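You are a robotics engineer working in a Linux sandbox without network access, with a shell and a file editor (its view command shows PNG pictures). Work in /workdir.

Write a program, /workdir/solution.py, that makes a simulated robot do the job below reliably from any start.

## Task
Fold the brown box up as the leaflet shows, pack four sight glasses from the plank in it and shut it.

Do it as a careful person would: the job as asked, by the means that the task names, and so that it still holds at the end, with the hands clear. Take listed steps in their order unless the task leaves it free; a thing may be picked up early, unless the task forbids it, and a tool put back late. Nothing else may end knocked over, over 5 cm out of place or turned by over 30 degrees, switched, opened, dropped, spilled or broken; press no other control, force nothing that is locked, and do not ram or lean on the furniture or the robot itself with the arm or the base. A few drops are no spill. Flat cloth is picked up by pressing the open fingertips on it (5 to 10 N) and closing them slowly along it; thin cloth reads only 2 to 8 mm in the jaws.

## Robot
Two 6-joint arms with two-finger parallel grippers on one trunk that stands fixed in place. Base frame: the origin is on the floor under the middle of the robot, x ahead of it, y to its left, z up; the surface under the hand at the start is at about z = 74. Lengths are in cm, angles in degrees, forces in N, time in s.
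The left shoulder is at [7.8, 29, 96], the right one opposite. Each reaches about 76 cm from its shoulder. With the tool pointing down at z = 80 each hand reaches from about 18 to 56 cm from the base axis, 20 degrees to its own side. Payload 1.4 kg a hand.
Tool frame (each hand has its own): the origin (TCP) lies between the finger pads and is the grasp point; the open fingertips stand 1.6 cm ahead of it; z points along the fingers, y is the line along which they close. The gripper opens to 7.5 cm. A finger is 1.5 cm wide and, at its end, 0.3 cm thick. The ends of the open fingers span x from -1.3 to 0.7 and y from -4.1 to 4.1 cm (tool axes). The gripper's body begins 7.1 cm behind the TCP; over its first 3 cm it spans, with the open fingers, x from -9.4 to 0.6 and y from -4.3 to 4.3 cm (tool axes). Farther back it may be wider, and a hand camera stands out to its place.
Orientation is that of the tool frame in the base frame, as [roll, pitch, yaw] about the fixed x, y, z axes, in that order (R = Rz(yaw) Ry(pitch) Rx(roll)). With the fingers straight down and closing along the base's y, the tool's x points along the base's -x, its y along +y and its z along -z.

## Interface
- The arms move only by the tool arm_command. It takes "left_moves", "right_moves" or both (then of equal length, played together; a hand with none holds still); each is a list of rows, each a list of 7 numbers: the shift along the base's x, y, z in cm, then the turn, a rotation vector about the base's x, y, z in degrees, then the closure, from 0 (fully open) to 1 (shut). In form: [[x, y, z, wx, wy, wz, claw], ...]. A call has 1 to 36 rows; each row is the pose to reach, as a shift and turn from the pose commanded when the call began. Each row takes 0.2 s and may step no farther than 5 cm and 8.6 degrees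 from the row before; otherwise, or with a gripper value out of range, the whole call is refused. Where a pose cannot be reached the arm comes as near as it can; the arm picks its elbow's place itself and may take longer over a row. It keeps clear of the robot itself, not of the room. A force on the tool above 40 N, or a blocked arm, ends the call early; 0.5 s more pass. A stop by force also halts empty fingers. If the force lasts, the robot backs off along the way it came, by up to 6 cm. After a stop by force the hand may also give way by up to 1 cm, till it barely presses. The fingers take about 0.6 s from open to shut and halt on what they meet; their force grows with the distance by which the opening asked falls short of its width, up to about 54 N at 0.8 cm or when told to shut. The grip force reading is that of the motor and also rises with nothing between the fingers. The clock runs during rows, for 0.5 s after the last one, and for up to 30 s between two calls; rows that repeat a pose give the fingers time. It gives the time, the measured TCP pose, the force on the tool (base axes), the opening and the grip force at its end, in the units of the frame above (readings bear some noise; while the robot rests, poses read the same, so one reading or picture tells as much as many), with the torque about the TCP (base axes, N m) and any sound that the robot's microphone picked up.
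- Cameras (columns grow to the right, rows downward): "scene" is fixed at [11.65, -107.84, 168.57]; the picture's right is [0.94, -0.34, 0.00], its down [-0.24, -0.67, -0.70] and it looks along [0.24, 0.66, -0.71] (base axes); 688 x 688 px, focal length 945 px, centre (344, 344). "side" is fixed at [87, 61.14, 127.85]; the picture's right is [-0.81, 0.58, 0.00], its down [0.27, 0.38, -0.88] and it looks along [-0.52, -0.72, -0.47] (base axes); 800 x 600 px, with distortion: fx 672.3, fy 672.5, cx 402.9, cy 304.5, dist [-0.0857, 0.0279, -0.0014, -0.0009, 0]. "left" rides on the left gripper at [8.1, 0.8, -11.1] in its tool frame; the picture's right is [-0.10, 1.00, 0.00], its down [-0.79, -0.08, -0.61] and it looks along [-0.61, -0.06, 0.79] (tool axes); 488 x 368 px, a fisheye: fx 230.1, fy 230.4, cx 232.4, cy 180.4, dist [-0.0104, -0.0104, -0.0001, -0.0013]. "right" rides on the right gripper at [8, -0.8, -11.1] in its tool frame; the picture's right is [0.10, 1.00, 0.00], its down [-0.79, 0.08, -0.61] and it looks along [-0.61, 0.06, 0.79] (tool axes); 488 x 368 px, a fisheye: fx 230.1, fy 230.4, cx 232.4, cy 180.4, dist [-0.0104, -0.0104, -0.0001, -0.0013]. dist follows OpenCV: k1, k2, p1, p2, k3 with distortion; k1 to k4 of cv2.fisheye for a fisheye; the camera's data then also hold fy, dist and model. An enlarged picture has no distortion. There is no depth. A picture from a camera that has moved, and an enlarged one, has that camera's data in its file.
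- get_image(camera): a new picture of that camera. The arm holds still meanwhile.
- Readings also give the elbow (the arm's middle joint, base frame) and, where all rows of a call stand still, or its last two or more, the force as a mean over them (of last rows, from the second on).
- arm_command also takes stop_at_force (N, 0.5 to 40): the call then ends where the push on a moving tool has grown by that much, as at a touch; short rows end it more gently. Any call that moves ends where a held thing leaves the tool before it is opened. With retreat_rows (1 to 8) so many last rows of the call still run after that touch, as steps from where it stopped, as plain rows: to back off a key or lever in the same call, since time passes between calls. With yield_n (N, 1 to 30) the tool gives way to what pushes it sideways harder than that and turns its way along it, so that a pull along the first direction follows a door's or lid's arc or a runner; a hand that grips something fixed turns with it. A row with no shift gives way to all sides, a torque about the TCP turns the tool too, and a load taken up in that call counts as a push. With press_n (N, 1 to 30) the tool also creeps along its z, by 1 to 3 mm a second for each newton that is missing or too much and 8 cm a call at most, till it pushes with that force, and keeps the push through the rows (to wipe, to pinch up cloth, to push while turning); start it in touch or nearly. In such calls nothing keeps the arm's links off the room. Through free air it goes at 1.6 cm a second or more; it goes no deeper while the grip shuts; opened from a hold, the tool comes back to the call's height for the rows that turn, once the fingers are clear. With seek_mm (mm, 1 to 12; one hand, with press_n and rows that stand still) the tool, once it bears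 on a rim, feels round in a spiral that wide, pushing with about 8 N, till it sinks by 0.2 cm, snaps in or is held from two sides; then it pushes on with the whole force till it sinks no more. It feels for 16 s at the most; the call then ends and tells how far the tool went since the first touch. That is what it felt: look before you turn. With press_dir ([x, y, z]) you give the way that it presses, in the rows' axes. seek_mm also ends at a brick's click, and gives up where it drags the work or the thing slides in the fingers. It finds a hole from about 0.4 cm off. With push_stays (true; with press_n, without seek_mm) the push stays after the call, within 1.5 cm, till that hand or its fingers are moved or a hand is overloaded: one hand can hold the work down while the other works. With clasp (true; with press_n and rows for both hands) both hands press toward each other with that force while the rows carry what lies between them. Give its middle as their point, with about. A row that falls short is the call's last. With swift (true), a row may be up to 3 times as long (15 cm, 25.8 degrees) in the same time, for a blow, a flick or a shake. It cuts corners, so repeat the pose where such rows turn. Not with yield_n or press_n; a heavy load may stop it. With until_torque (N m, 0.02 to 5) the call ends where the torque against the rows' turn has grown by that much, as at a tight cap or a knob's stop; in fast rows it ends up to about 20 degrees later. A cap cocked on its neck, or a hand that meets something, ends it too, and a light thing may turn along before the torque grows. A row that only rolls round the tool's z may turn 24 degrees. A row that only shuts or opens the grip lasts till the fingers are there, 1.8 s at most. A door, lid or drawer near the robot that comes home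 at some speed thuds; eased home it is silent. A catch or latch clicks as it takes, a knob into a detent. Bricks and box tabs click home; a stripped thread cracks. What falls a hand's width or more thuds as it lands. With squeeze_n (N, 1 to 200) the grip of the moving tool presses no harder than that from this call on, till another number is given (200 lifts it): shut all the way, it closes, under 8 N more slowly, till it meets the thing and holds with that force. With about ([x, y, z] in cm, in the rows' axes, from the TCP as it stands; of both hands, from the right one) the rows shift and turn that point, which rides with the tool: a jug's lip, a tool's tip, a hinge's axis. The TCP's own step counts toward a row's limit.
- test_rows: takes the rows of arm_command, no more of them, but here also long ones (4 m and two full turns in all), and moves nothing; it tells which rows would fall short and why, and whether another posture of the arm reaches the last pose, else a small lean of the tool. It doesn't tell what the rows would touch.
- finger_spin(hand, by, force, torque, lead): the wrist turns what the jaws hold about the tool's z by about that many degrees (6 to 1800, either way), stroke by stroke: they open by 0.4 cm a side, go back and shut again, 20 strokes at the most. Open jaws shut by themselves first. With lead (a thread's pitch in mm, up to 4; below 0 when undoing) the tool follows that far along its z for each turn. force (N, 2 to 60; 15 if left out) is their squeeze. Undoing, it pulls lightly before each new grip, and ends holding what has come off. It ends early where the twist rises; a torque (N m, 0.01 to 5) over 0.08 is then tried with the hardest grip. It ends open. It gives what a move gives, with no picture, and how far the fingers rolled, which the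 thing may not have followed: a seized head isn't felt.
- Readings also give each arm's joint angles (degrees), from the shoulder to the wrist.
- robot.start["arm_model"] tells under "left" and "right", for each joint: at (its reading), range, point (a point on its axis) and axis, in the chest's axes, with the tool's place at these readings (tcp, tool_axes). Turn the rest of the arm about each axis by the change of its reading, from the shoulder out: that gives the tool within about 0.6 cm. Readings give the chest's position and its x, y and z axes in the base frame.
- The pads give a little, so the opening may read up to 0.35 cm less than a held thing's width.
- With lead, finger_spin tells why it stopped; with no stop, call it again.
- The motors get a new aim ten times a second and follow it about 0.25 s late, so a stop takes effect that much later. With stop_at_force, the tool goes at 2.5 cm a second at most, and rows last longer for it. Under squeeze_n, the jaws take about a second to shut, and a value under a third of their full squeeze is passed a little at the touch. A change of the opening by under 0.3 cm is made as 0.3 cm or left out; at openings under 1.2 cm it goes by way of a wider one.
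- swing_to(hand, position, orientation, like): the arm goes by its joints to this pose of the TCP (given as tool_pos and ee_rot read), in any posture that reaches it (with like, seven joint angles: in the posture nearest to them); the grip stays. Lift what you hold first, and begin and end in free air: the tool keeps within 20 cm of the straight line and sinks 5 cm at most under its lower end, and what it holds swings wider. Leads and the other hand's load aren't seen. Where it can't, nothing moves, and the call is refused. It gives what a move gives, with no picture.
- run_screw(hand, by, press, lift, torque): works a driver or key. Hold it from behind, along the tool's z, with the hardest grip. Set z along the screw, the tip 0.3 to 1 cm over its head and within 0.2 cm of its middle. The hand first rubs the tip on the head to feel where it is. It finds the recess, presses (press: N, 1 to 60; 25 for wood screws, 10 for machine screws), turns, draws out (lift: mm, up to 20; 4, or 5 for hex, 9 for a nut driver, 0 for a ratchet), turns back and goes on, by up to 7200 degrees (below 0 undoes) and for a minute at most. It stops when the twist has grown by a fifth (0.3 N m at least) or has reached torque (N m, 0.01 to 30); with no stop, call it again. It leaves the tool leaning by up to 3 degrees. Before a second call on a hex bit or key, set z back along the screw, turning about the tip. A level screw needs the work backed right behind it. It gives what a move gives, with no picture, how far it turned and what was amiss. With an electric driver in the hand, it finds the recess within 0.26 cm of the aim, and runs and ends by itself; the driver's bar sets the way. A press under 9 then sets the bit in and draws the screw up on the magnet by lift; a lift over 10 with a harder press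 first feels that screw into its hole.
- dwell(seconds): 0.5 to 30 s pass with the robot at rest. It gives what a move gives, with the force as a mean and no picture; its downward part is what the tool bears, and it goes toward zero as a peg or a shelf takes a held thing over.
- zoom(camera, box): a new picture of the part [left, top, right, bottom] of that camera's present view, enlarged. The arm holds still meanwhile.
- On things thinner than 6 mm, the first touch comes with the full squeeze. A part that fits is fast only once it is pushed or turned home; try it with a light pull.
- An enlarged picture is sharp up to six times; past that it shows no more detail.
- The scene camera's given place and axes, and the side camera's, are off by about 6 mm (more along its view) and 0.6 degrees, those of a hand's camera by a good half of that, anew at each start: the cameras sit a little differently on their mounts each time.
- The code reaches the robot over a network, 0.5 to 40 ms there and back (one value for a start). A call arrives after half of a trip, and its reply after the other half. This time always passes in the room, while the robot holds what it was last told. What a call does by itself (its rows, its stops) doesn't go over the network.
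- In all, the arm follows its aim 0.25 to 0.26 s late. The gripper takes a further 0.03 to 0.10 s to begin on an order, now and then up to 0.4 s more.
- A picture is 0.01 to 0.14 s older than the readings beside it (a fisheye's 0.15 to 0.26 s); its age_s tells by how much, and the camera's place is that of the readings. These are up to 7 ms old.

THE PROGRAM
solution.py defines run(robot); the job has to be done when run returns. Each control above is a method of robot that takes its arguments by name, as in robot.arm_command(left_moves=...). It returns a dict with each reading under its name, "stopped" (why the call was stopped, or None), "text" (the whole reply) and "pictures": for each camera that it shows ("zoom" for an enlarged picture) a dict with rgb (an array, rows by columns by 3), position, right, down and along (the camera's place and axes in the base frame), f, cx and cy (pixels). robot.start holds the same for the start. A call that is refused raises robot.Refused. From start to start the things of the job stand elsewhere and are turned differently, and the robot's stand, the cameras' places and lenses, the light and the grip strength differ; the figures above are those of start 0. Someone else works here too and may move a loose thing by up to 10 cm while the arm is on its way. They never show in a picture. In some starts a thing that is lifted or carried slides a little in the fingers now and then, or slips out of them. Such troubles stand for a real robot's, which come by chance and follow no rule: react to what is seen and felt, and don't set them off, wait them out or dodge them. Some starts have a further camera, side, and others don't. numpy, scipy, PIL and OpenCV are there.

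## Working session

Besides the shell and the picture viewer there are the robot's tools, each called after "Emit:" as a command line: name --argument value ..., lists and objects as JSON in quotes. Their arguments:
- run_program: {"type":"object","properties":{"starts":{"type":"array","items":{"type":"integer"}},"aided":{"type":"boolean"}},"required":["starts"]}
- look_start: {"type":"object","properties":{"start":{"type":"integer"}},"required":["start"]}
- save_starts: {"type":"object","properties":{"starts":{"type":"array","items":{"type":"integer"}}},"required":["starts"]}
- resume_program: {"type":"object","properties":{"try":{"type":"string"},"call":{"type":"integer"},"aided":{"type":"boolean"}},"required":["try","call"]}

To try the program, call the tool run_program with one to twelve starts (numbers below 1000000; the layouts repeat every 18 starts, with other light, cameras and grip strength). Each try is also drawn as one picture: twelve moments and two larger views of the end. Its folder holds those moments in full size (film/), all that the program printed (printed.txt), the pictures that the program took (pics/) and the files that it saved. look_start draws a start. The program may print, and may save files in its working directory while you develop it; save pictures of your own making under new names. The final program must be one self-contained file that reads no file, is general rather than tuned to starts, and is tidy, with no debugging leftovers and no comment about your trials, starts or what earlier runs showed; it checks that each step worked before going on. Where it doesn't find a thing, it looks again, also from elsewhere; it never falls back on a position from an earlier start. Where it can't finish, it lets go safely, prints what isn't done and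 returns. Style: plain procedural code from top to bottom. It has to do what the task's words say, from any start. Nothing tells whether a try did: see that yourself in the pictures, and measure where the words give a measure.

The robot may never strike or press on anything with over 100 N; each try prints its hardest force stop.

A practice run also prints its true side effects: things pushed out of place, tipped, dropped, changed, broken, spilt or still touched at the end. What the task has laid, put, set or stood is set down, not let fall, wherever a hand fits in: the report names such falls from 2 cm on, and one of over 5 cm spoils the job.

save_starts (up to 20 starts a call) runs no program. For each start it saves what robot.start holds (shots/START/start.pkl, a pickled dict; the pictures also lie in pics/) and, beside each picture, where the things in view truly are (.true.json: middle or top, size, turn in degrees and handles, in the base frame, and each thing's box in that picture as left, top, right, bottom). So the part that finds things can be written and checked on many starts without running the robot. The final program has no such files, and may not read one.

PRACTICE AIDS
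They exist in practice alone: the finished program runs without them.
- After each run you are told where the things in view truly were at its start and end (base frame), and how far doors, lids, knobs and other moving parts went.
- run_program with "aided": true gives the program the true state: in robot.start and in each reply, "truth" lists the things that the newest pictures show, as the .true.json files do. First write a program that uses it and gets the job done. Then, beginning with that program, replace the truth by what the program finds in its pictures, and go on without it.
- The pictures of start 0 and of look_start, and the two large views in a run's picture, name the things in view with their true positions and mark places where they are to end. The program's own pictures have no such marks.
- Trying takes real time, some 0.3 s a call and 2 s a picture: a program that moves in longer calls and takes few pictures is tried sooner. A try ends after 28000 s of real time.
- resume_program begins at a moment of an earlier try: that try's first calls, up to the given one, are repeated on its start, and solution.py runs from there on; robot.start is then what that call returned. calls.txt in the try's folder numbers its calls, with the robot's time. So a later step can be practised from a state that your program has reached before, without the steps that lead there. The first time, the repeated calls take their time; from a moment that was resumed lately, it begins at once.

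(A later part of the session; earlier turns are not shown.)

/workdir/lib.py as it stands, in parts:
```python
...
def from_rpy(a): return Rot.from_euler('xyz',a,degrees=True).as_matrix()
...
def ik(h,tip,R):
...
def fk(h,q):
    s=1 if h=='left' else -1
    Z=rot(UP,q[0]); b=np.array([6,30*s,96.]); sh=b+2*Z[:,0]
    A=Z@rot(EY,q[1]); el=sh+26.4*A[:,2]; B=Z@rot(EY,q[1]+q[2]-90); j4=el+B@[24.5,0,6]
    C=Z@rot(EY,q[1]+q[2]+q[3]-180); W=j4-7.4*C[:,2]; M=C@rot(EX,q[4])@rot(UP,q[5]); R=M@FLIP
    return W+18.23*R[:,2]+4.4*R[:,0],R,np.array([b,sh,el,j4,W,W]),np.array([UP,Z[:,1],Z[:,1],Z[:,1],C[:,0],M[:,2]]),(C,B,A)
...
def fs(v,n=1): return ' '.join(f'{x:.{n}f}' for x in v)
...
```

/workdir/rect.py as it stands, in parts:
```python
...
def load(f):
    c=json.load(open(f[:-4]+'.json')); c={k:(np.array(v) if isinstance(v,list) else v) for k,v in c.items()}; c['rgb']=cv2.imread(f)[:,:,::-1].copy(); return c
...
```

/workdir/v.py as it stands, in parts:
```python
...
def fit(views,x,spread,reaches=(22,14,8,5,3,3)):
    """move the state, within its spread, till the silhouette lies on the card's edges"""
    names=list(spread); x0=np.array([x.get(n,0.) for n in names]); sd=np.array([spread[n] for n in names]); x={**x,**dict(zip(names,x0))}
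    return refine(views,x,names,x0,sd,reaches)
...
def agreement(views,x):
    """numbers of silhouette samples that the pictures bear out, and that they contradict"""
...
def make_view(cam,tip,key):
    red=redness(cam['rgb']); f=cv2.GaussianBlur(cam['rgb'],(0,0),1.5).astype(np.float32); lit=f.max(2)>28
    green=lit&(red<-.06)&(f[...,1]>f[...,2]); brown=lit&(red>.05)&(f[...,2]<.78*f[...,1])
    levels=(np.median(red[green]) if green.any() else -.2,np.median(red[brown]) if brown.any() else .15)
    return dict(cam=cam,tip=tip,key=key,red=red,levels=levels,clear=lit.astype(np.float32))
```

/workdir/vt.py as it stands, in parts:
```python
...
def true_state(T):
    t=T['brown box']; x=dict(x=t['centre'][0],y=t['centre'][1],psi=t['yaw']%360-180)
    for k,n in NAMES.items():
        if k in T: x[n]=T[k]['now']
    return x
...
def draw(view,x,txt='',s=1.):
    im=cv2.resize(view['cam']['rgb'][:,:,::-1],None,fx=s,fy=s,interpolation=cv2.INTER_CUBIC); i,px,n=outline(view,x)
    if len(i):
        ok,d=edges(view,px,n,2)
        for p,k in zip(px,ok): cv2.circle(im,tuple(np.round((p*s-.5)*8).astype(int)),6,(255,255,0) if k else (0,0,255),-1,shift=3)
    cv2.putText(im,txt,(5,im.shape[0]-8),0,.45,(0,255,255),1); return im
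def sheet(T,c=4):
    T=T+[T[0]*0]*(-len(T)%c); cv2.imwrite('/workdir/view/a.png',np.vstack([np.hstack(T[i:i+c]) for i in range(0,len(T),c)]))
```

```bash
cd /workdir && for r in 062 066 067 068 074 076; do echo "#### $r"; sed -n '/^def run/,$p' runs/${r}_*/solution.py; done; cat dry.py
```

```text
#### 062
def run(robot):
    init(robot); upd(robot.get_image(camera='side')); box_truth(); h='left'
    let_go('right'); mv('right',[W(P(8,-10,12),Tl(270,90,20),0)])
    mv(h,[W(P(-4.3,8.3,8),Tl(180,0,21),4.)]); trim(h); mv(h,[W(P(-4.3,8.3,1.6))]); trim(h); mv(h,[W(w=0,n=4),W(n=6)],squeeze_n=6); show('hold',h); fine('pinch')
    h='right'; R=tilted(Tl(270,90,2),180,10)
    mv(h,[W(P(6.5,7.9,7),R,0)]); trim(h); mv(h,[W(P(6.5,7.9,5.4))]); touch(h); fine('touch')
    for f in (10,20): push(h,f*UP,2); fine(f); show('',h)
    for q in (15,40): mv('left',[W(w=1.6,n=3)]); fine('open'); mv('left',[W(w=0,n=6)],squeeze_n=q); fine(f'sq {q} {grip("left")}')
    rise(h,3); fine('off'); let_go('left'); fine('free')
#### 066
def run(robot):
    init(robot); S.aim['left']['w']=0.; setair(44,8,82,-43,37)
    fr=lid_truth(); wing2(1,fr)
#### 067
def run(robot):
    init(robot); S.aim['left']['w']=0.; setair(44,8,82,-43,37)
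    wing2(-1,view_lid(-1))
    fr=(P(0,-13.05,0),V(0,-1,0),V(0,0,1),V(1,0,0)); mv('right',[flappose(-1,62,fr,back=11.5)]); q=ik('right',*meas('right')); q[0]=-50; go('right',*fk('right',q)[:2]); print(q,S.aim['right']['p']); fly([42,4,82.5,5,40])
    fr=(P(0,-13.05,0),V(0,-1,0),V(0,0,1),V(1,0,0)); a=tuckpose(25,fr,9); go('right',a['p'],a['R'],7.5); tuck2(lid_truth())
    go('right',*fk('right',[-70,-20,110,60,0,0])[:2]); fly([39,-5,82,-5,15],[39,-5,74.3,-5,2],[39,-5,74,-5,0]); let_go('left'); park('left')
    if 'Fake' in str(robot): S.T['brown box'].update(centre=[38.2,-13.8,74],yaw=175)
    look('right'); state('down'); flatten(1); flatten(-1)
#### 068
def run(robot):
    init(robot); look('right'); flatten(-1); flatten(1)
#### 074
def run(robot):
    init(robot); look('right'); S.quiet=S.quiet[:7]
    flatten('left lid wing',7.78,-22,0,270)
    pitch_back(); go('right',P(6,-2,22),Tl(270,90,15)); go('right',np.array([33,-50,94.]),tool(180))
    for x,spot in ((32.5,(3.3,-3.4)),(40.5,(-3.3,-3.4)),(48.5,(3.3,3.1)),(56.5,(-3.3,3.1))): pack(np.array([x,8.7]),spot)
    look('left'); state('packed')
    raise_lid(); shut(); tuck_in()
#### 076
def run(robot):
    init(robot); look('right'); S.quiet=S.quiet[:7]
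    flatten('right lid wing',-7.78,-22,180,270,hold=2); flatten('left lid wing',7.78,-22,0,270,hold=1)
    pitch_back(); go('right',P(6,-2,22),Tl(270,90,15)); go('right',np.array([33,-50,94.]),tool(180))
    for x,spot in ((32.5,(3.3,-3.4)),(40.5,(-3.3,-3.4)),(48.5,(3.3,3.1)),(56.5,(-3.3,3.1))): pack(np.array([x,8.7]),spot)
    look('left'); state('packed')
    raise_lid(); shut(); tuck_in()
import sys,pickle,json,glob,runpy,numpy as np,io,contextlib
from scipy.spatial.transform import Rotation as Rot
class Fake:
    class Refused(Exception): pass
    def __init__(s,n):
        if len(n)==3:
            s.start=pickle.load(open(glob.glob(f'/workdir/runs/{n}_*/resume.pkl')[0],'rb')); s.truth=s.start['truth']
        else:
            s.start=pickle.load(open(f'/workdir/shots/{n}/start.pkl','rb'))
            s.truth=[t for f in glob.glob(f'/workdir/shots/{n}/pics/*.true.json') for t in json.load(open(f))['things']]
        s.start['truth']=s.truth; s.r={k:v for k,v in s.start.items() if k not in('pictures','truth','arm_model')}
        s.cmd={h:(np.array(s.r[h+'_tool_pos']),Rot.from_euler('xyz',s.r[h+'_ee_rot'],degrees=True)) for h in('left','right')}
    def arm_command(s,left_moves=None,right_moves=None,**kw):
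        for h,m in(('left',left_moves),('right',right_moves)):
            if m:
                p,R=s.cmd[h]; p=p+m[-1][:3]; R=Rot.from_rotvec(m[-1][3:6],degrees=True)*R; s.cmd[h]=(p,R)
                M=R.as_matrix(); q=p.copy(); q[2]=max(q[2],74-1.6*M[2,2]+abs(M[2,1])*3.75*(1-m[-1][6])); s.r[h+'_contact_force']=[0,0,min(25,30*(q[2]-p[2]))]; s.r[h+'_opening']=7.5*(1-m[-1][6])
                s.r[h+'_tool_pos']=list(q); s.r[h+'_ee_rot']=list(R.as_euler('xyz',degrees=True))
        return dict(s.r,pictures={},text='')
    def zoom(s,**k): return dict(pictures={})
    def get_image(s,**k): return dict(pictures={})
    def dwell(s,**k): return dict(s.r,pictures={},text='')
for n in sys.argv[1:]:
    o=io.StringIO()
    with contextlib.redirect_stdout(o): runpy.run_path('/workdir/solution.py')['run'](Fake(n))
    L=o.getvalue().splitlines()
    print(n); [print('  ',l) for l in [l for l in L if 'UNREACH' in l][:12]]
```

```bash
cd /workdir && cat > c1.py <<'E'
exec(open('/workdir/vt.py').read())
import sys
out={}
for st in (3,8,14,15):
    D=pickle.load(open(f'runs/077_start{st}/cal.pkl','rb')); T=[]; res=[]
    for o in D:
        h=o['h']; R=from_rpy(o['r'][h+'_ee_rot']); tip=np.array(o['r'][h+'_tool_pos'])+1.6*R[:,2]
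        v=make_view(o['pic'],tip,'c'); x0=true_state(o['T'])
        best=None
        for g in ([0,0,0],[4,0,0],[-4,0,0],[0,4,0],[0,-4,0]):
            x,sd=fit([v],{**x0,**dict(zip(('cx','cy','cz'),g))},dict(cx=5,cy=5,cz=4,cu=1,cv=1,ch=1),reaches=(22,14,8,5,3,3,2))
            a=agreement([v],x)
            if best is None or a[0]-a[1]>best[0][0]-best[0][1]: best=(a,x,sd)
            if a[0]>100 and a[1]<.1*a[0]: break
        a,x,sd=best
        res.append((x,sd,a)); T.append(draw(v,x,f'{len(T)} {a}',.66))
        print(st,h[0],len(T)-1,a,fs([x[k] for k in ('cx','cy','cz')]),'|',fs([x[k] for k in ('cu','cv','ch')],2),'|',fs([sd[k] for k in ('cx','cy','cz','cu','cv','ch')],2) if sd else '','|',fs(o['r'][h+'_joint angles'],0))
    out[st]=res
    if st==3: sheet(T,6)
pickle.dump(out,open('c1.pkl','wb'))
E
python3 c1.py > c1.txt; head -36 c1.txt; python3 - <<'E'
import pickle
D=pickle.load(open('/workdir/runs/077_start3/cal.pkl','rb'))
print({k:v for k,v in D[0]['pic'].items() if k!='rgb'}); print(D[0]['r']); print(D[0]['T']['brown box'],D[0]['T']['lid flap'])
s=pickle.load(open('/workdir/shots/3/start.pkl','rb')); print(s['arm_model']['right'])
E
```

```text
3 r 0 (282, 0) -1.2 -4.3 1.9 | -0.41 0.40 0.46 | 0.17 0.28 0.12 0.10 0.09 0.04 | -0 25 0 96 53 92 -2
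3 r 1 (230, 1) -0.6 -3.5 7.6 | 0.30 0.30 0.23 | 0.19 0.41 0.17 0.13 0.09 0.06 | -3 16 0 108 53 102 36
3 r 2 (351, 1) -5.9 -5.2 5.1 | -0.49 -0.64 -1.10 | 0.22 0.49 0.08 0.15 0.06 0.04 | -31 37 0 86 77 64 36
3 r 3 (362, 1) 1.9 -3.8 0.2 | -0.03 0.64 -0.26 | 0.20 0.47 0.08 0.16 0.07 0.04 | 26 21 0 104 70 109 -81
3 r 4 (368, 1) -5.3 -4.3 5.2 | -0.17 -0.80 -0.03 | 0.15 0.21 0.13 0.08 0.10 0.07 | -17 -11 0 119 57 67 -19
3 r 5 (297, 0) -5.5 -5.6 5.4 | -1.08 -0.50 0.55 | 0.15 0.24 0.09 0.05 0.08 0.09 | -10 -18 0 154 13 67 70
3 r 6 (275, 0) 2.7 -5.2 2.3 | -0.61 0.40 0.98 | 0.16 0.19 0.10 0.05 0.09 0.06 | 16 -13 0 141 23 95 69
3 r 7 (192, 6) 3.2 -3.1 -0.1 | -0.58 0.92 0.26 | 0.31 0.52 0.13 0.06 0.18 0.19 | 50 26 0 112 42 119 -27
3 r 8 (297, 0) -4.9 -4.0 0.1 | -0.04 -1.31 1.43 | 0.13 0.29 0.10 0.05 0.10 0.17 | -23 -54 0 156 50 65 -95
3 r 9 (336, 0) -2.5 -7.1 5.6 | -0.43 -0.84 0.76 | 0.12 0.26 0.07 0.08 0.06 0.07 | -14 3 0 119 55 72 -61
3 r 10 (279, 1) -0.8 -4.4 4.6 | -0.19 -1.03 0.36 | 0.15 0.32 0.10 0.10 0.09 0.06 | 9 4 0 118 46 79 -39
3 r 11 (282, 0) 3.7 0.3 5.5 | -0.47 0.69 -0.18 | 0.24 0.28 0.17 0.04 0.16 0.11 | 38 18 0 109 56 121 17
3 r 12 (220, 3) -4.4 -4.0 6.1 | -0.47 -0.25 -0.04 | 0.26 0.65 0.12 0.17 0.06 0.08 | -25 15 0 116 51 79 67
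3 r 13 (259, 3) -0.7 -4.8 0.3 | 0.06 -0.21 0.16 | 0.12 0.29 0.08 0.08 0.04 0.03 | 3 31 0 99 54 89 -42
3 r 14 (258, 0) 0.4 -3.1 6.5 | -0.35 -0.08 0.07 | 0.19 0.31 0.12 0.09 0.10 0.03 | 14 36 0 88 56 102 12
3 r 15 (317, 0) -1.6 -4.8 5.9 | 0.16 -0.22 -0.61 | 0.28 0.63 0.12 0.22 0.09 0.11 | -12 37 0 73 79 86 62
3 r 16 (262, 0) -1.4 -3.0 3.3 | -0.42 0.18 1.04 | 0.15 0.26 0.17 0.05 0.13 0.13 | 18 -41 0 155 36 102 86
3 r 17 (281, 0) 0.2 -6.8 0.8 | -0.51 0.44 1.04 | 0.13 0.28 0.12 0.10 0.06 0.05 | 17 37 0 83 60 90 46
3 l 18 (273, 0) 0.5 0.8 0.9 | -0.74 0.47 -0.28 | 0.35 0.66 0.16 0.21 0.15 0.12 | 41 46 0 55 64 85 87
3 l 19 (359, 0) 1.8 4.3 4.5 | -0.85 0.85 -0.12 | 0.14 0.20 0.07 0.05 0.03 0.09 | 38 38 0 81 37 75 37
3 l 20 (318, 0) 0.6 -0.1 -0.0 | -0.39 0.46 0.12 | 0.19 0.57 0.10 0.16 0.06 0.10 | 29 40 0 84 42 57 83
3 l 21 (366, 0) -0.1 2.7 3.4 | -0.43 0.80 -0.17 | 0.13 0.19 0.07 0.05 0.04 0.07 | 47 52 0 53 58 89 32
3 l 22 (357, 0) 1.9 2.2 0.2 | -0.67 0.47 -0.32 | 0.19 0.31 0.16 0.08 0.06 0.24 | 35 -2 0 134 12 71 72
3 l 23 (451, 0) -0.2 2.2 1.5 | -0.83 0.52 -0.69 | 0.15 0.16 0.13 0.07 0.08 0.12 | 61 7 0 105 31 102 41
3 l 24 (427, 0) 1.7 1.9 4.7 | -0.49 0.88 -0.37 | 0.16 0.29 0.09 0.13 0.08 0.09 | 43 36 0 61 56 72 -17
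3 l 25 (178, 0) 0.2 1.1 -1.5 | -0.78 0.39 0.13 | 0.24 0.49 0.17 0.09 0.08 0.07 | 42 52 0 64 52 88 91
3 l 26 (377, 0) 0.6 2.2 5.2 | -0.16 1.07 -0.26 | 0.12 0.18 0.06 0.04 0.04 0.06 | 50 58 0 44 61 89 18
3 l 27 (396, 0) 3.5 1.9 -0.1 | -0.61 1.38 -0.58 | 0.12 0.17 0.07 0.03 0.03 0.08 | 46 36 0 86 33 78 39
3 l 28 (486, 0) 1.2 2.0 1.4 | -0.29 0.78 -0.10 | 0.13 0.23 0.07 0.07 0.04 0.10 | 28 31 0 93 35 53 49
3 l 29 (475, 0) -0.2 2.9 2.9 | -0.45 0.80 -0.59 | 0.16 0.20 0.09 0.06 0.07 0.11 | 58 33 0 66 59 104 18
3 l 30 (198, 0) 2.0 1.1 -1.9 | -0.94 0.59 -0.04 | 0.30 0.57 0.25 0.08 0.13 0.15 | 47 39 0 82 38 98 89
3 l 31 (288, 0) 2.6 2.2 1.3 | -0.07 0.72 -1.03 | 0.31 0.52 0.24 0.07 0.19 0.29 | 55 12 0 111 20 94 98
3 l 32 (320, 0) -1.1 2.8 2.1 | -0.35 0.46 -0.96 | 0.14 0.14 0.16 0.06 0.11 0.09 | 71 15 0 103 26 113 80
3 l 33 (217, 0) 0.6 0.4 1.9 | -0.78 0.57 -0.16 | 0.24 0.50 0.20 0.08 0.11 0.12 | 46 42 0 78 36 92 72
3 l 34 (252, 0) 1.9 3.6 -1.3 | -0.38 0.87 -1.26 | 0.14 0.16 0.17 0.04 0.10 0.08 | 64 31 0 92 30 110 89
3 l 35 (403, 0) 1.2 2.2 4.7 | -0.48 0.98 -0.50 | 0.16 0.21 0.08 0.05 0.05 0.10 | 52 34 0 75 44 86 6
{'position': array([ 32.1 , -31.64,  98.45]), 'right': array([-0.1309,  0.9904, -0.0426]), 'down': array([0.7205, 0.1245, 0.6822]), 'along': array([ 0.681 ,  0.0585, -0.73  ]), 'f': 230.1, 'cx': 232.4, 'cy': 180.4, 'fy': 230.4, 'dist': array([-0.0104, -0.0104, -0.0001, -0.0013]), 'model': 'fisheye', 'age_s': 0.258}
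{'stopped': None, 'time': 4.9, 'left_tool_pos': [30.33, 42.08, 96.65], 'left_ee_rot': [179.5, 0.1, -179.7], 'left_contact_force': [-1.2, -1.0, -0.8], 'left_moment': [0.02, -0.01, 0.0], 'left_opening': 7.5, 'left_finger_force': 0.0, 'left_joint angles': [-22.6, 8.4, 0.0, 98.6, 72.7, 90.4, -22.4], 'left_elbow': [11.41, 32.31, 122.1], 'right_tool_pos': [41.13, -30.94, 88.15], 'right_ee_rot': [-178.1, 5.6, -178.0], 'right_contact_force': [0.1, -1.0, 0.7], 'right_moment': [0.02, 0.03, -0.03], 'right_opening': 7.5, 'right_finger_force': 0.2, 'right_joint angles': [-0.4, 24.8, 0.0, 96.2, 53.3, 91.7, -2.4], 'right_elbow': [19.1, -30.1, 120.01], "right joints allow a turn about the tool's z of": [120.0, -120.0], 'chest position': [-0.01, -0.01, 96.01], 'chest axes': [[1.0, 0.0, 0.0], [0.0, 1.0, 0.0], [0.0, 0.0, 1.0]]}
{'name': 'brown box', 'centre': [39.5, -18.9, 74.1], 'size': [16.3, 17.3, 0.3], 'yaw': 171.0, 'tilt': 0, 'foot_top_z': [74.0, 74.3], 'when': 4.9} {'name': 'brown box lid flap', 'centre': [34.5, -49.4, 74.1], 'handles': [[34.3, -50.4, 74.1]], 'moves': 'turns', 'axis': [-0.99, 0.16, 0.0], 'pivot': [34.7, -47.7, 74.1], 'now': 0.0, 'shut_open': [90.0, 0.0], 'when': 4.9}
{'at': [41.88, 12.91, 0.0, 82.81, 84.13, 90.3, 41.26], 'range': [[-148.0, 173.0], [-88.0, 118.0], [0.0, 0.0], [2.0, 175.0], [-88.0, 88.0], [2.0, 178.0], [-118.0, 118.0]], 'point': [[6.0, -30.0, -4.09], [7.49, -28.66, 0.0], [7.49, -28.66, 0.0], [11.88, -24.73, 25.73], [30.47, -8.05, 29.26], [33.43, -5.41, 21.87], [30.51, -8.05, 18.33]], 'axis': [[0.0, 0.0, 1.0], [-0.6675, 0.7446, 0.0], [0.0, 0.0, 0.0], [-0.6675, 0.7446, 0.0], [-0.6675, 0.7446, 0.0], [-0.7446, -0.6675, -0.0027], [0.0055, -0.0021, -1.0]], 'slides': [False, False, False, False, False, False, False], 'tcp': [26.18, -8.13, 5.21], 'tool_axes':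 [[-0.9999, -0.0107, -0.0055], [-0.0107, 0.9999, -0.0022], [0.0055, -0.0021, -1.0]]}
```

View /workdir/view/a.png

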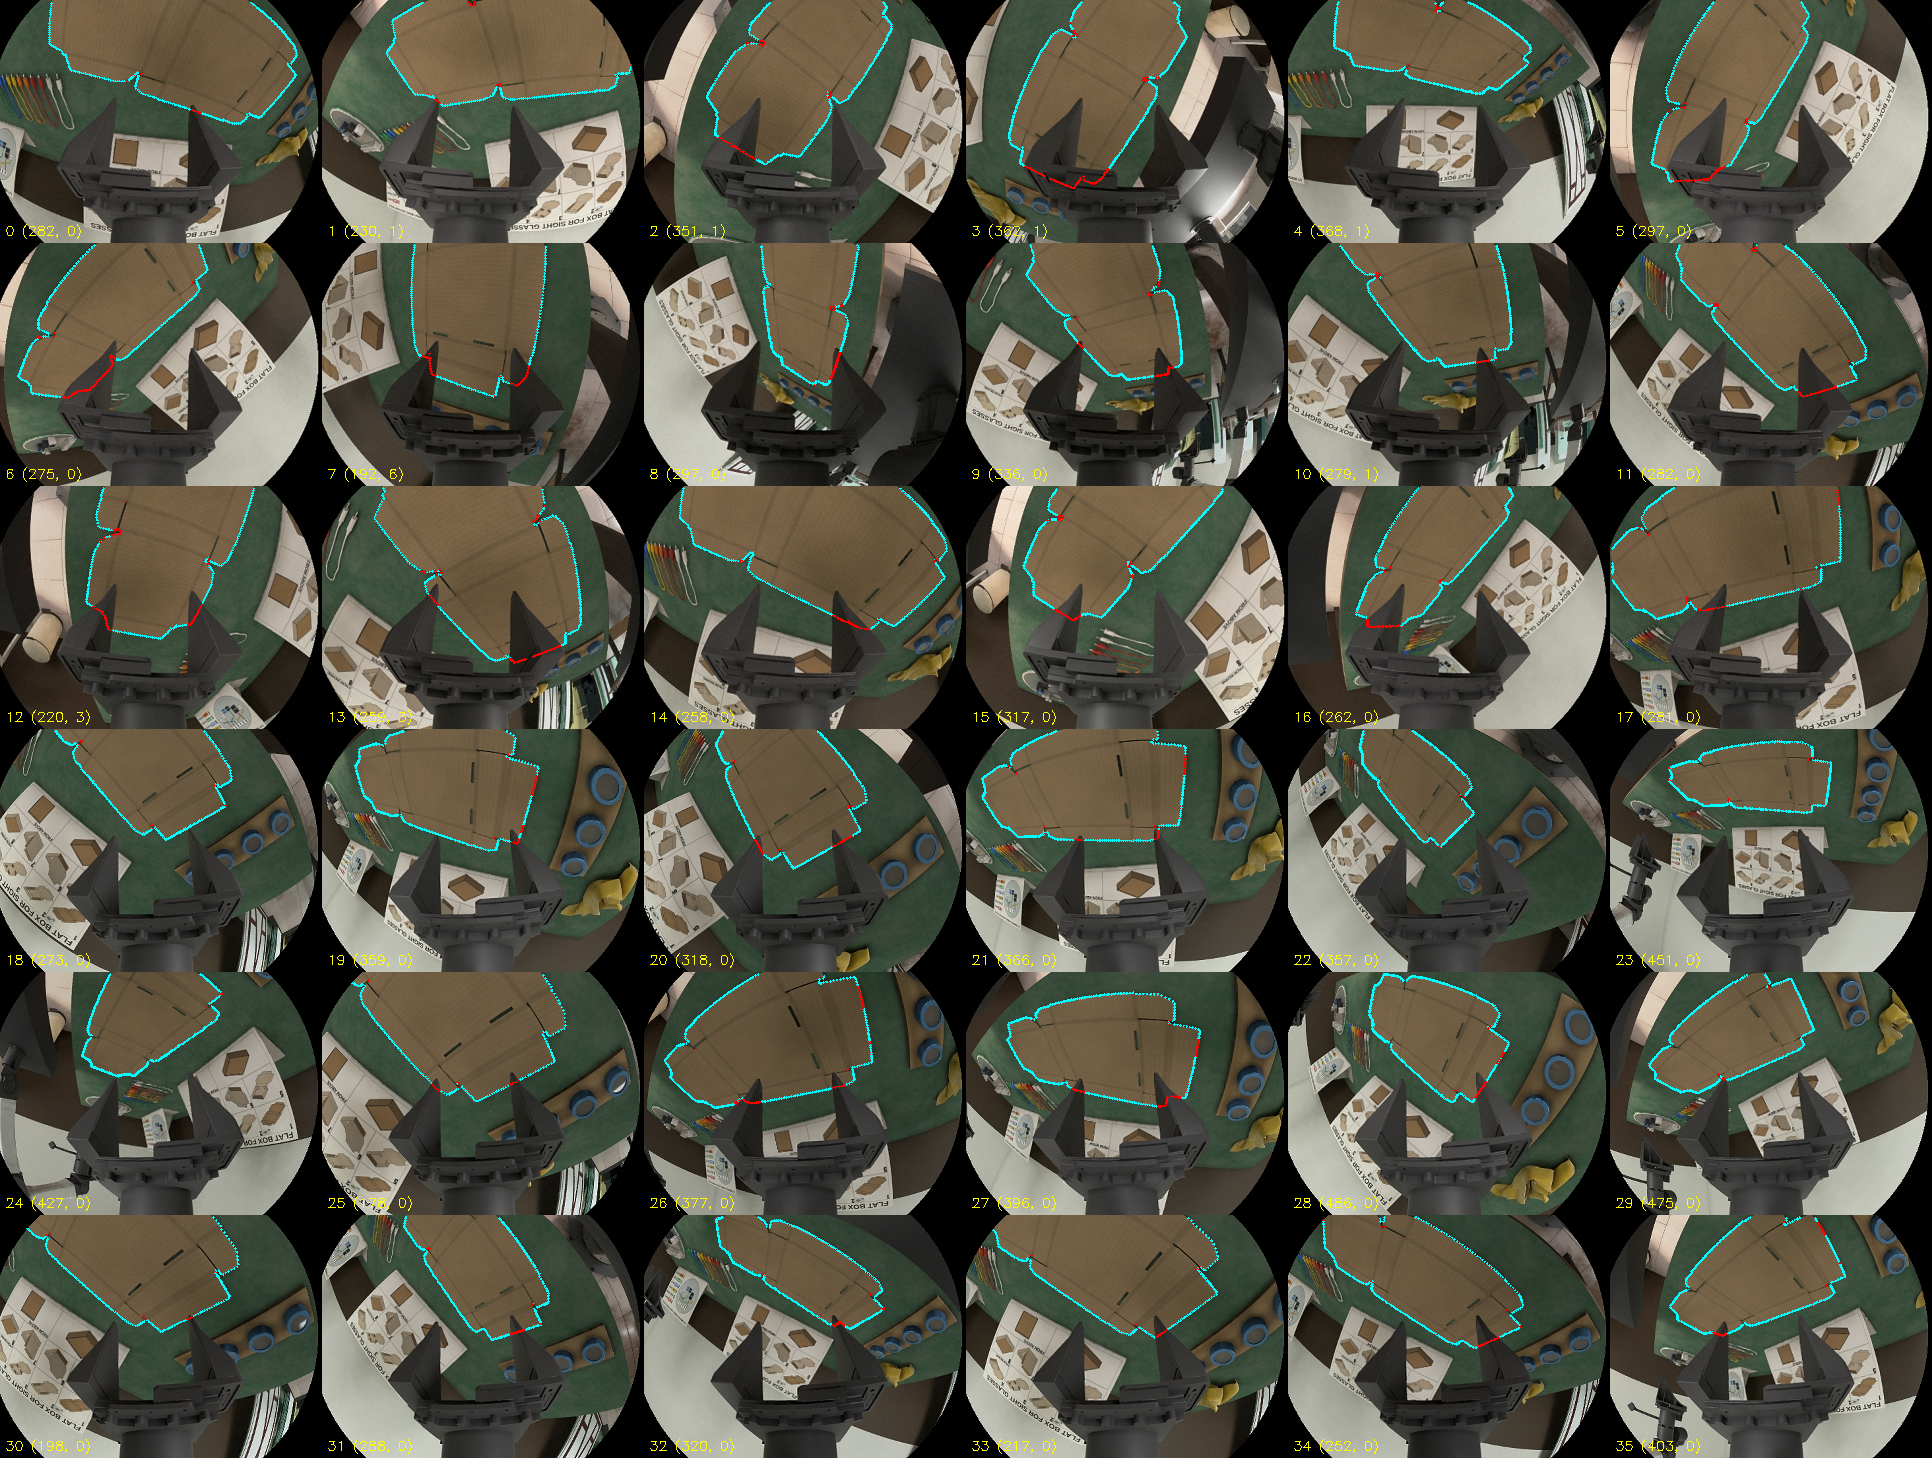

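```bash
cd /workdir && cat > c2.py <<'E'
exec(open('/workdir/vt.py').read())
out=pickle.load(open('c1.pkl','rb'))
for st in (3,15):
    D=pickle.load(open(f'runs/077_start{st}/cal.pkl','rb')); prev=None
    for k,(o,(x,sd,a)) in enumerate(zip(D,out[st])):
        h=o['h']; R=from_rpy(o['r'][h+'_ee_rot']); tip=np.array(o['r'][h+'_tool_pos'])+1.6*R[:,2]
        q=ik(h,tip,R); _,_,pts,ax,_=fk(h,q)
        J=np.vstack([ax.T,np.radians(np.cross(ax,tip-pts)).T])
        e=np.array([x[k] for k in ('cx','cy','cz','cu','cv','ch')])
        dq=np.linalg.solve(J,e); qc=ik(h,*o['cmd'])
        print(st,h[0],'%2d'%k,'q',' '.join('%4.0f'%v for v in q),'| tool rot',' '.join('%5.1f'%v for v in R.T@e[:3]),'| tip',' '.join('%5.2f'%v for v in R.T@e[3:]),'| dq',' '.join('%5.1f'%v for v in dq),'| dir',''.join('+' if v>0 else '-' for v in (q-prev if prev is not None else q)))
        prev=q
E
python3 c2.py
```

```text
3 r  0 q   -0   25   96   53   -2    2 | tool rot   1.2  -4.3  -1.9 | tip  0.35  0.40 -0.51 | dq   1.3  -5.4   6.4  -5.4  -1.1   0.7 | dir -+++-+
3 r  1 q   -3   16  107   53  -12  -36 | tool rot  -3.0  -4.0  -6.7 | tip -0.09  0.39 -0.27 | dq   1.3  -3.6   3.9  -5.2   0.0   6.5 | dir --+---
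3 r  2 q  -31   37   86   77   26  -36 | tool rot   0.3  -6.4  -6.8 | tip -0.93 -0.79  0.61 | dq   0.7  -4.0   5.0  -6.9  -3.7   3.6 | dir -+-+++
3 r  3 q   26   21  104   70  -19   81 | tool rot   4.0  -0.6   1.2 | tip -0.65 -0.21 -0.01 | dq   1.0  -3.0   3.7  -4.6   0.2  -0.8 | dir +-+--+
3 r  4 q  -17  -11  119   57   23   19 | tool rot   3.2  -2.0  -7.7 | tip  0.19 -0.75 -0.27 | dq   0.8  -3.7   2.5  -2.3  -2.6   5.6 | dir --+-+-
3 r  5 q  -10  -18  154   13   23  -69 | tool rot  -2.6  -2.2  -8.9 | tip -0.01 -0.61 -1.15 | dq  -0.6  -6.2   2.6   0.3  -0.8   8.0 | dir +-+-+-
3 r  6 q   16  -13  141   23   -5  -69 | tool rot  -6.2  -0.1  -0.9 | tip  0.40  0.23 -1.13 | dq  -0.2  -6.5   5.4  -4.7   2.2   1.6 | dir ++-+-+
3 r  7 q   50   26  112   42  -29   27 | tool rot   2.0  -3.3   2.2 | tip -0.65  0.54 -0.73 | dq   1.8  -2.9   3.1  -3.6  -0.3  -2.2 | dir ++-+-+
3 r  8 q  -23  -54  156   50   25   95 | tool rot   4.2   2.9  -3.7 | tip  0.78 -1.04 -1.44 | dq  -2.6  -5.2  -0.3   1.7  -1.3   4.2 | dir --++++
3 r  9 q  -15    3  119   55   18   61 | tool rot   4.9  -2.4  -7.7 | tip  0.64 -0.17 -1.02 | dq  -1.3  -7.3   5.6  -3.6  -0.2   7.3 | dir ++-+--
3 r 10 q    9    4  118   46   11   39 | tool rot   2.3  -2.3  -5.5 | tip  0.76 -0.53 -0.61 | dq  -1.1  -4.5   4.3  -2.8  -0.1   6.0 | dir ++----
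3 r 11 q   38   18  109   56  -31  -17 | tool rot  -4.0  -3.6  -3.8 | tip  0.17  0.79 -0.28 | dq   0.8  -4.3   4.6  -5.3   2.8   5.7 | dir ++-+--
3 r 12 q  -25   15  117   51   11  -67 | tool rot  -2.9  -4.0  -6.9 | tip -0.27 -0.46 -0.03 | dq   0.9  -3.9   3.8  -4.3  -2.5   5.1 | dir --+-+-
3 r 13 q    3   31   99   54    1   42 | tool rot   3.9  -3.0  -0.3 | tip  0.11 -0.18 -0.16 | dq   0.1  -4.6   6.0  -6.2  -0.9   0.1 | dir ++-+-+
3 r 14 q   14   36   88   56  -12  -11 | tool rot  -0.5  -4.4  -5.7 | tip  0.35 -0.08 -0.07 | dq   0.8  -5.0   7.6  -6.9  -0.3   5.8 | dir ++-+--
3 r 15 q  -12   37   73   79    4  -62 | tool rot  -3.3  -3.5  -6.1 | tip -0.34  0.15  0.55 | dq   0.7  -3.4   5.7  -6.9  -1.4   5.1 | dir -+-++-
3 r 16 q   19  -41  155   36  -12  -86 | tool rot  -3.2  -0.5  -3.4 | tip  0.06  0.25 -1.11 | dq   1.9  -4.8   0.3   1.5  -1.2   2.5 | dir +-+---
3 r 17 q   17   37   83   59   -0  -46 | tool rot  -3.6  -5.8  -0.7 | tip  0.65  0.13 -1.05 | dq   1.6  -8.3  10.2  -8.6  -1.8  -0.8 | dir -+-+++
3 l 18 q  -41   46   55   64   -5   87 | tool rot  -0.8  -0.0  -1.0 | tip  0.18  0.91  0.06 | dq  -0.2  -2.0   4.0  -1.2   0.1   1.1 | dir -+-+-+
3 l 19 q  -38   38   81   37  -15   37 | tool rot  -2.4   2.2  -5.6 | tip  0.89  0.73 -0.38 | dq   0.3  -0.1  -0.1   3.7   0.5   4.5 | dir +-+---
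3 l 20 q  -29   40   84   42  -33   83 | tool rot  -0.4  -0.5   0.0 | tip  0.03  0.52 -0.33 | dq   0.1  -1.2   1.4   0.2   0.5  -0.3 | dir ++++-+
3 l 21 q  -47   52   53   58   -1   32 | tool rot  -0.2   1.9  -3.9 | tip  0.63  0.67 -0.11 | dq   0.9  -0.8   1.8   0.8  -1.2   3.1 | dir -+-++-
3 l 22 q  -35   -2  134   12  -19   72 | tool rot  -2.7   0.5  -0.9 | tip  0.33  0.78 -0.21 | dq  -0.2  -0.1  -0.8   3.8   0.5   0.2 | dir +-+--+
3 l 23 q  -61    7  105   31   12   41 | tool rot  -0.4   1.5  -2.1 | tip  1.14  0.37 -0.06 | dq  -0.2  -0.7   1.8   0.4  -0.6   2.6 | dir -+-++-
3 l 24 q  -43   36   61   56  -19  -17 | tool rot  -1.6   1.6  -4.9 | tip  1.05 -0.04 -0.19 | dq  -0.0  -1.2   2.3   0.1   2.0   4.5 | dir ++-+--
3 l 25 q  -42   52   64   52   -1   91 | tool rot  -1.1   0.9   1.4 | tip  0.23  0.80 -0.30 | dq   0.1  -0.8   1.1   0.7  -0.9  -1.4 | dir +++-++
3 l 26 q  -49   58   44   61   -1   18 | tool rot  -0.8   1.6  -5.4 | tip  0.73  0.84 -0.02 | dq   1.0  -1.0   2.4   0.5  -0.0   4.4 | dir -+-++-
3 l 27 q  -46   36   86   33  -12   39 | tool rot  -3.2   2.4  -0.3 | tip  0.89  1.34 -0.18 | dq   0.2   0.4  -0.8   4.4   0.8  -0.8 | dir +-+--+
3 l 28 q  -28   31   93   35  -37   49 | tool rot  -1.2   0.3  -2.4 | tip  0.12  0.71 -0.43 | dq   0.7  -0.5   0.6   1.8   0.4   0.8 | dir +-++-+
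3 l 29 q  -58   33   66   59   14   18 | tool rot   0.5   2.5  -3.2 | tip  1.02  0.32  0.21 | dq   0.9  -0.3   1.2   1.2  -1.6   2.9 | dir -+-++-
3 l 30 q  -47   39   82   38    8   89 | tool rot  -1.9   0.1   2.2 | tip  0.25  1.02 -0.37 | dq  -0.3  -0.5   0.1   2.3   0.0  -1.6 | dir +++--+
3 l 31 q  -55   12  111   20    5   98 | tool rot  -3.3  -1.0  -1.0 | tip -0.47  1.07  0.47 | dq   0.3   1.1  -1.1   3.5   0.4   1.1 | dir --+--+
3 l 32 q  -71   15  103   26   23   80 | tool rot  -1.0   1.4  -3.2 | tip  0.51  0.93  0.36 | dq   0.4  -0.4   2.2  -0.7  -1.5   3.4 | dir -+-++-
3 l 33 q  -46   42   78   36    2   72 | tool rot  -1.1  -0.6  -1.6 | tip  0.44  0.84 -0.26 | dq  -0.5  -1.7   3.0  -0.5   1.1   2.1 | dir ++-+--
3 l 34 q  -64   31   92   30   19   89 | tool rot  -3.0   2.8   1.1 | tip  0.22  1.41  0.66 | dq   1.3   1.0  -0.3   2.2  -3.4  -1.2 | dir --+-++
3 l 35 q  -52   34   75   44   -4    6 | tool rot  -1.4   1.8  -4.8 | tip  1.15  0.34 -0.05 | dq   0.3  -0.6   1.5   1.1   1.1   4.5 | dir ++-+--
15 r  0 q    3   42   69   63   -2   -1 | tool rot   1.0  -0.9   2.5 | tip -0.28  0.14 -0.11 | dq   0.3  -0.4   0.4  -0.8  -1.0  -2.8 | dir ++++--
15 r  1 q    0   34   81   62  -12  -38 | tool rot  -0.3  -1.2  -1.0 | tip -0.51  0.53 -0.04 | dq   0.5   0.6  -1.1  -0.5  -0.5   0.8 | dir --+---
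15 r  2 q   23   38   78   77  -20   84 | tool rot   0.0   0.7   4.9 | tip -0.16 -0.58 -0.10 | dq   0.4   2.4  -3.4   1.2  -0.6  -5.3 | dir ++-+-+
15 r  3 q   -9   -1  111   53   21   11 | tool rot   2.4   0.5  -0.2 | tip -0.26  0.00  0.23 | dq   1.7   0.3  -0.5  -0.4  -2.9  -1.5 | dir --+-+-
15 r  4 q   26   19   86   74  -30 -109 | tool rot  -1.9  -0.6   1.4 | tip -0.72  0.27  0.09 | dq  -0.5  -2.0   2.4  -2.5  -1.2   0.1 | dir ++-+--
15 r  5 q   -0   -9  148    8   16  -80 | tool rot   2.1  -3.4   3.3 | tip -0.91 -0.01  0.09 | dq   0.4   0.0  -1.4   2.9  -3.9  -3.2 | dir --+-++
15 r  6 q   19   -2  131   21   -6  -72 | tool rot  -2.8   0.1   4.6 | tip -0.66  0.41 -0.11 | dq  -1.9  -1.7   2.3  -3.4   1.9  -2.6 | dir ++-+-+
15 r  7 q   46   33  101   44  -29   31 | tool rot   1.8   0.0   4.0 | tip -0.49 -0.04 -0.29 | dq   0.8   0.4  -0.7  -0.3  -1.6  -4.4 | dir ++-+-+
15 r  8 q   -9  -34  151   31   17   81 | tool rot   0.2   2.4   3.5 | tip  0.09  0.29 -0.16 | dq   2.5  -0.5  -0.1   0.1  -3.7  -5.6 | dir --+-++
15 r  9 q  -10   17  102   54   18   56 | tool rot   2.5  -0.4  -0.5 | tip -0.62  0.19 -0.21 | dq   1.4  -2.3   2.1  -2.6  -1.2  -1.7 | dir -+-++-
15 r 10 q   11   16  104   48   11   37 | tool rot   0.6   0.4   0.6 | tip  0.25 -0.02 -0.17 | dq   0.0  -0.4   0.3   0.1  -0.7  -0.6 | dir +-+---
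15 r 11 q   34   30   92   59  -31  -12 | tool rot  -0.4  -1.8   1.0 | tip -0.68  0.33 -0.05 | dq   0.3  -0.3   0.3  -1.9   0.0  -0.2 | dir ++-+--
15 r 12 q  -18   27   99   55   12  -74 | tool rot   1.7  -3.0  -0.2 | tip -0.38  0.50  0.25 | dq   1.3   1.8  -3.0   1.8  -3.3  -1.0 | dir --+-+-
15 r 13 q    5   48   68   66    1   39 | tool rot   2.1  -0.6   5.4 | tip -0.55  0.19 -0.10 | dq   0.7  -0.6   0.7  -1.9  -1.2  -6.1 | dir ++-+-+
15 r 14 q   16   52   59   69  -12  -13 | tool rot   0.4  -1.6  -0.8 | tip -0.65 -0.13 -0.04 | dq   0.1  -0.2  -0.0  -1.3  -0.7   1.0 | dir ++-+--
15 r 15 q   18  -24  148   26  -13  -85 | tool rot   0.3  -2.0  -0.3 | tip -0.91  0.32 -0.05 | dq  -0.6   0.3  -1.2   0.9  -1.7   0.8 | dir +-+---
15 r 16 q   18   46   68   65   -0  -48 | tool rot  -0.5  -3.9   3.4 | tip -0.81  0.36 -0.32 | dq   0.3  -2.1   2.4  -3.2  -2.5  -3.7 | dir -+-+++
15 r 17 q   -0   40   74   66   -1  -33 | tool rot   0.6  -2.2   2.4 | tip -0.41  1.00  0.21 | dq   1.3   0.3  -0.3  -1.5  -1.7  -3.7 | dir --++-+
15 l 18 q  -37   48   51   66   -6   82 | tool rot  -0.5  -0.5   4.5 | tip -0.80  1.24 -0.57 | dq   0.9  -2.3   3.3  -0.4   0.3  -5.4 | dir -+-+-+
15 l 19 q  -34   41   77   40  -16   33 | tool rot  -1.4   1.4   0.7 | tip  0.25  0.44 -0.44 | dq   0.2   0.5  -1.9   3.5   0.4  -1.5 | dir +-+---
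15 l 20 q  -26   46   74   48  -34   79 | tool rot  -0.6  -0.1   3.2 | tip -0.21  0.56 -0.30 | dq   0.4  -0.2  -0.1   1.1   0.2  -4.0 | dir ++-+-+
15 l 21 q  -44   53   51   58   -2   29 | tool rot   0.1   1.2   0.1 | tip -0.09  0.37 -0.55 | dq   0.7   0.8  -2.6   2.9  -0.9  -0.8 | dir -+-++-
15 l 22 q  -30    1  130   14  -22   68 | tool rot  -2.0   0.4   2.6 | tip -0.05  0.67 -0.47 | dq   0.5  -0.2  -1.4   3.9   0.1  -3.9 | dir +-+--+
15 l 23 q  -52    6  106   29    6   35 | tool rot   0.1   1.2   0.6 | tip -0.07  0.22 -0.48 | dq   0.6  -0.1  -1.2   2.2  -1.2  -1.0 | dir -+-++-
15 l 24 q  -36   44   47   64  -21  -23 | tool rot  -1.6   0.5   0.3 | tip -0.23  0.12 -0.30 | dq  -0.5   0.3  -1.5   1.0   1.9   0.2 | dir ++-+--
15 l 25 q  -38   53   62   53   -2   87 | tool rot  -0.2  -0.0   3.9 | tip -0.06  0.64 -0.54 | dq   0.1  -1.3   1.3   0.2   0.0  -4.0 | dir -++-++
15 l 26 q  -46   61   39   64   -2   15 | tool rot  -0.7   0.8  -1.3 | tip  0.06  0.45 -0.44 | dq   0.4   0.7  -2.2   2.5   0.3   0.9 | dir -+-++-
15 l 27 q  -42   41   77   38  -13   35 | tool rot  -2.5   1.9   3.6 | tip  0.37  0.86 -0.44 | dq   0.0   0.9  -2.9   5.0   0.9  -4.4 | dir +-+--+
15 l 28 q  -24   38   81   42  -38   45 | tool rot  -1.7  -0.1   2.9 | tip -0.25  0.47 -0.11 | dq   0.0   0.8  -2.1   2.7   1.3  -3.8 | dir +-++-+
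15 l 29 q  -54   31   70   57   12   14 | tool rot   0.3   1.3   1.8 | tip  0.03  0.05 -0.43 | dq   0.0   1.1  -2.8   3.0  -0.6  -1.6 | dir ---++-
15 l 30 q  -43   39   82   38    6   85 | tool rot  -1.3   0.2   5.4 | tip  0.13  0.65 -0.75 | dq  -0.2  -0.4  -1.2   3.0   0.0  -5.0 | dir +++--+
15 l 31 q  -47   14  109   20   -0   91 | tool rot  -3.8  -0.3   1.9 | tip -0.75  0.42 -0.20 | dq   1.1   1.3  -4.1   6.6  -0.4  -2.7 | dir --+--+
15 l 32 q  -62   14  104   24   18   73 | tool rot  -0.4   1.3   0.7 | tip -0.02  0.29 -0.45 | dq   0.5  -0.6  -0.2   1.6  -1.4  -0.8 | dir -+-++-
15 l 33 q  -42   44   75   37    1   68 | tool rot   0.3  -1.4   2.7 | tip  0.04  0.13 -0.76 | dq  -0.6  -1.9   1.8  -0.7   1.5  -2.2 | dir ++-+--
15 l 34 q  -58   32   90   29   16   83 | tool rot  -2.1   2.7   4.3 | tip  0.16  0.96 -0.29 | dq   0.8   0.2  -1.4   3.5  -2.8  -4.4 | dir --+-++
15 l 35 q  -47   37   69   47   -6    1 | tool rot  -1.2   0.5   0.1 | tip -0.11  0.07 -0.44 | dq  -0.3   0.3  -1.7   1.9   1.4   0.1 | dir ++-+--
```

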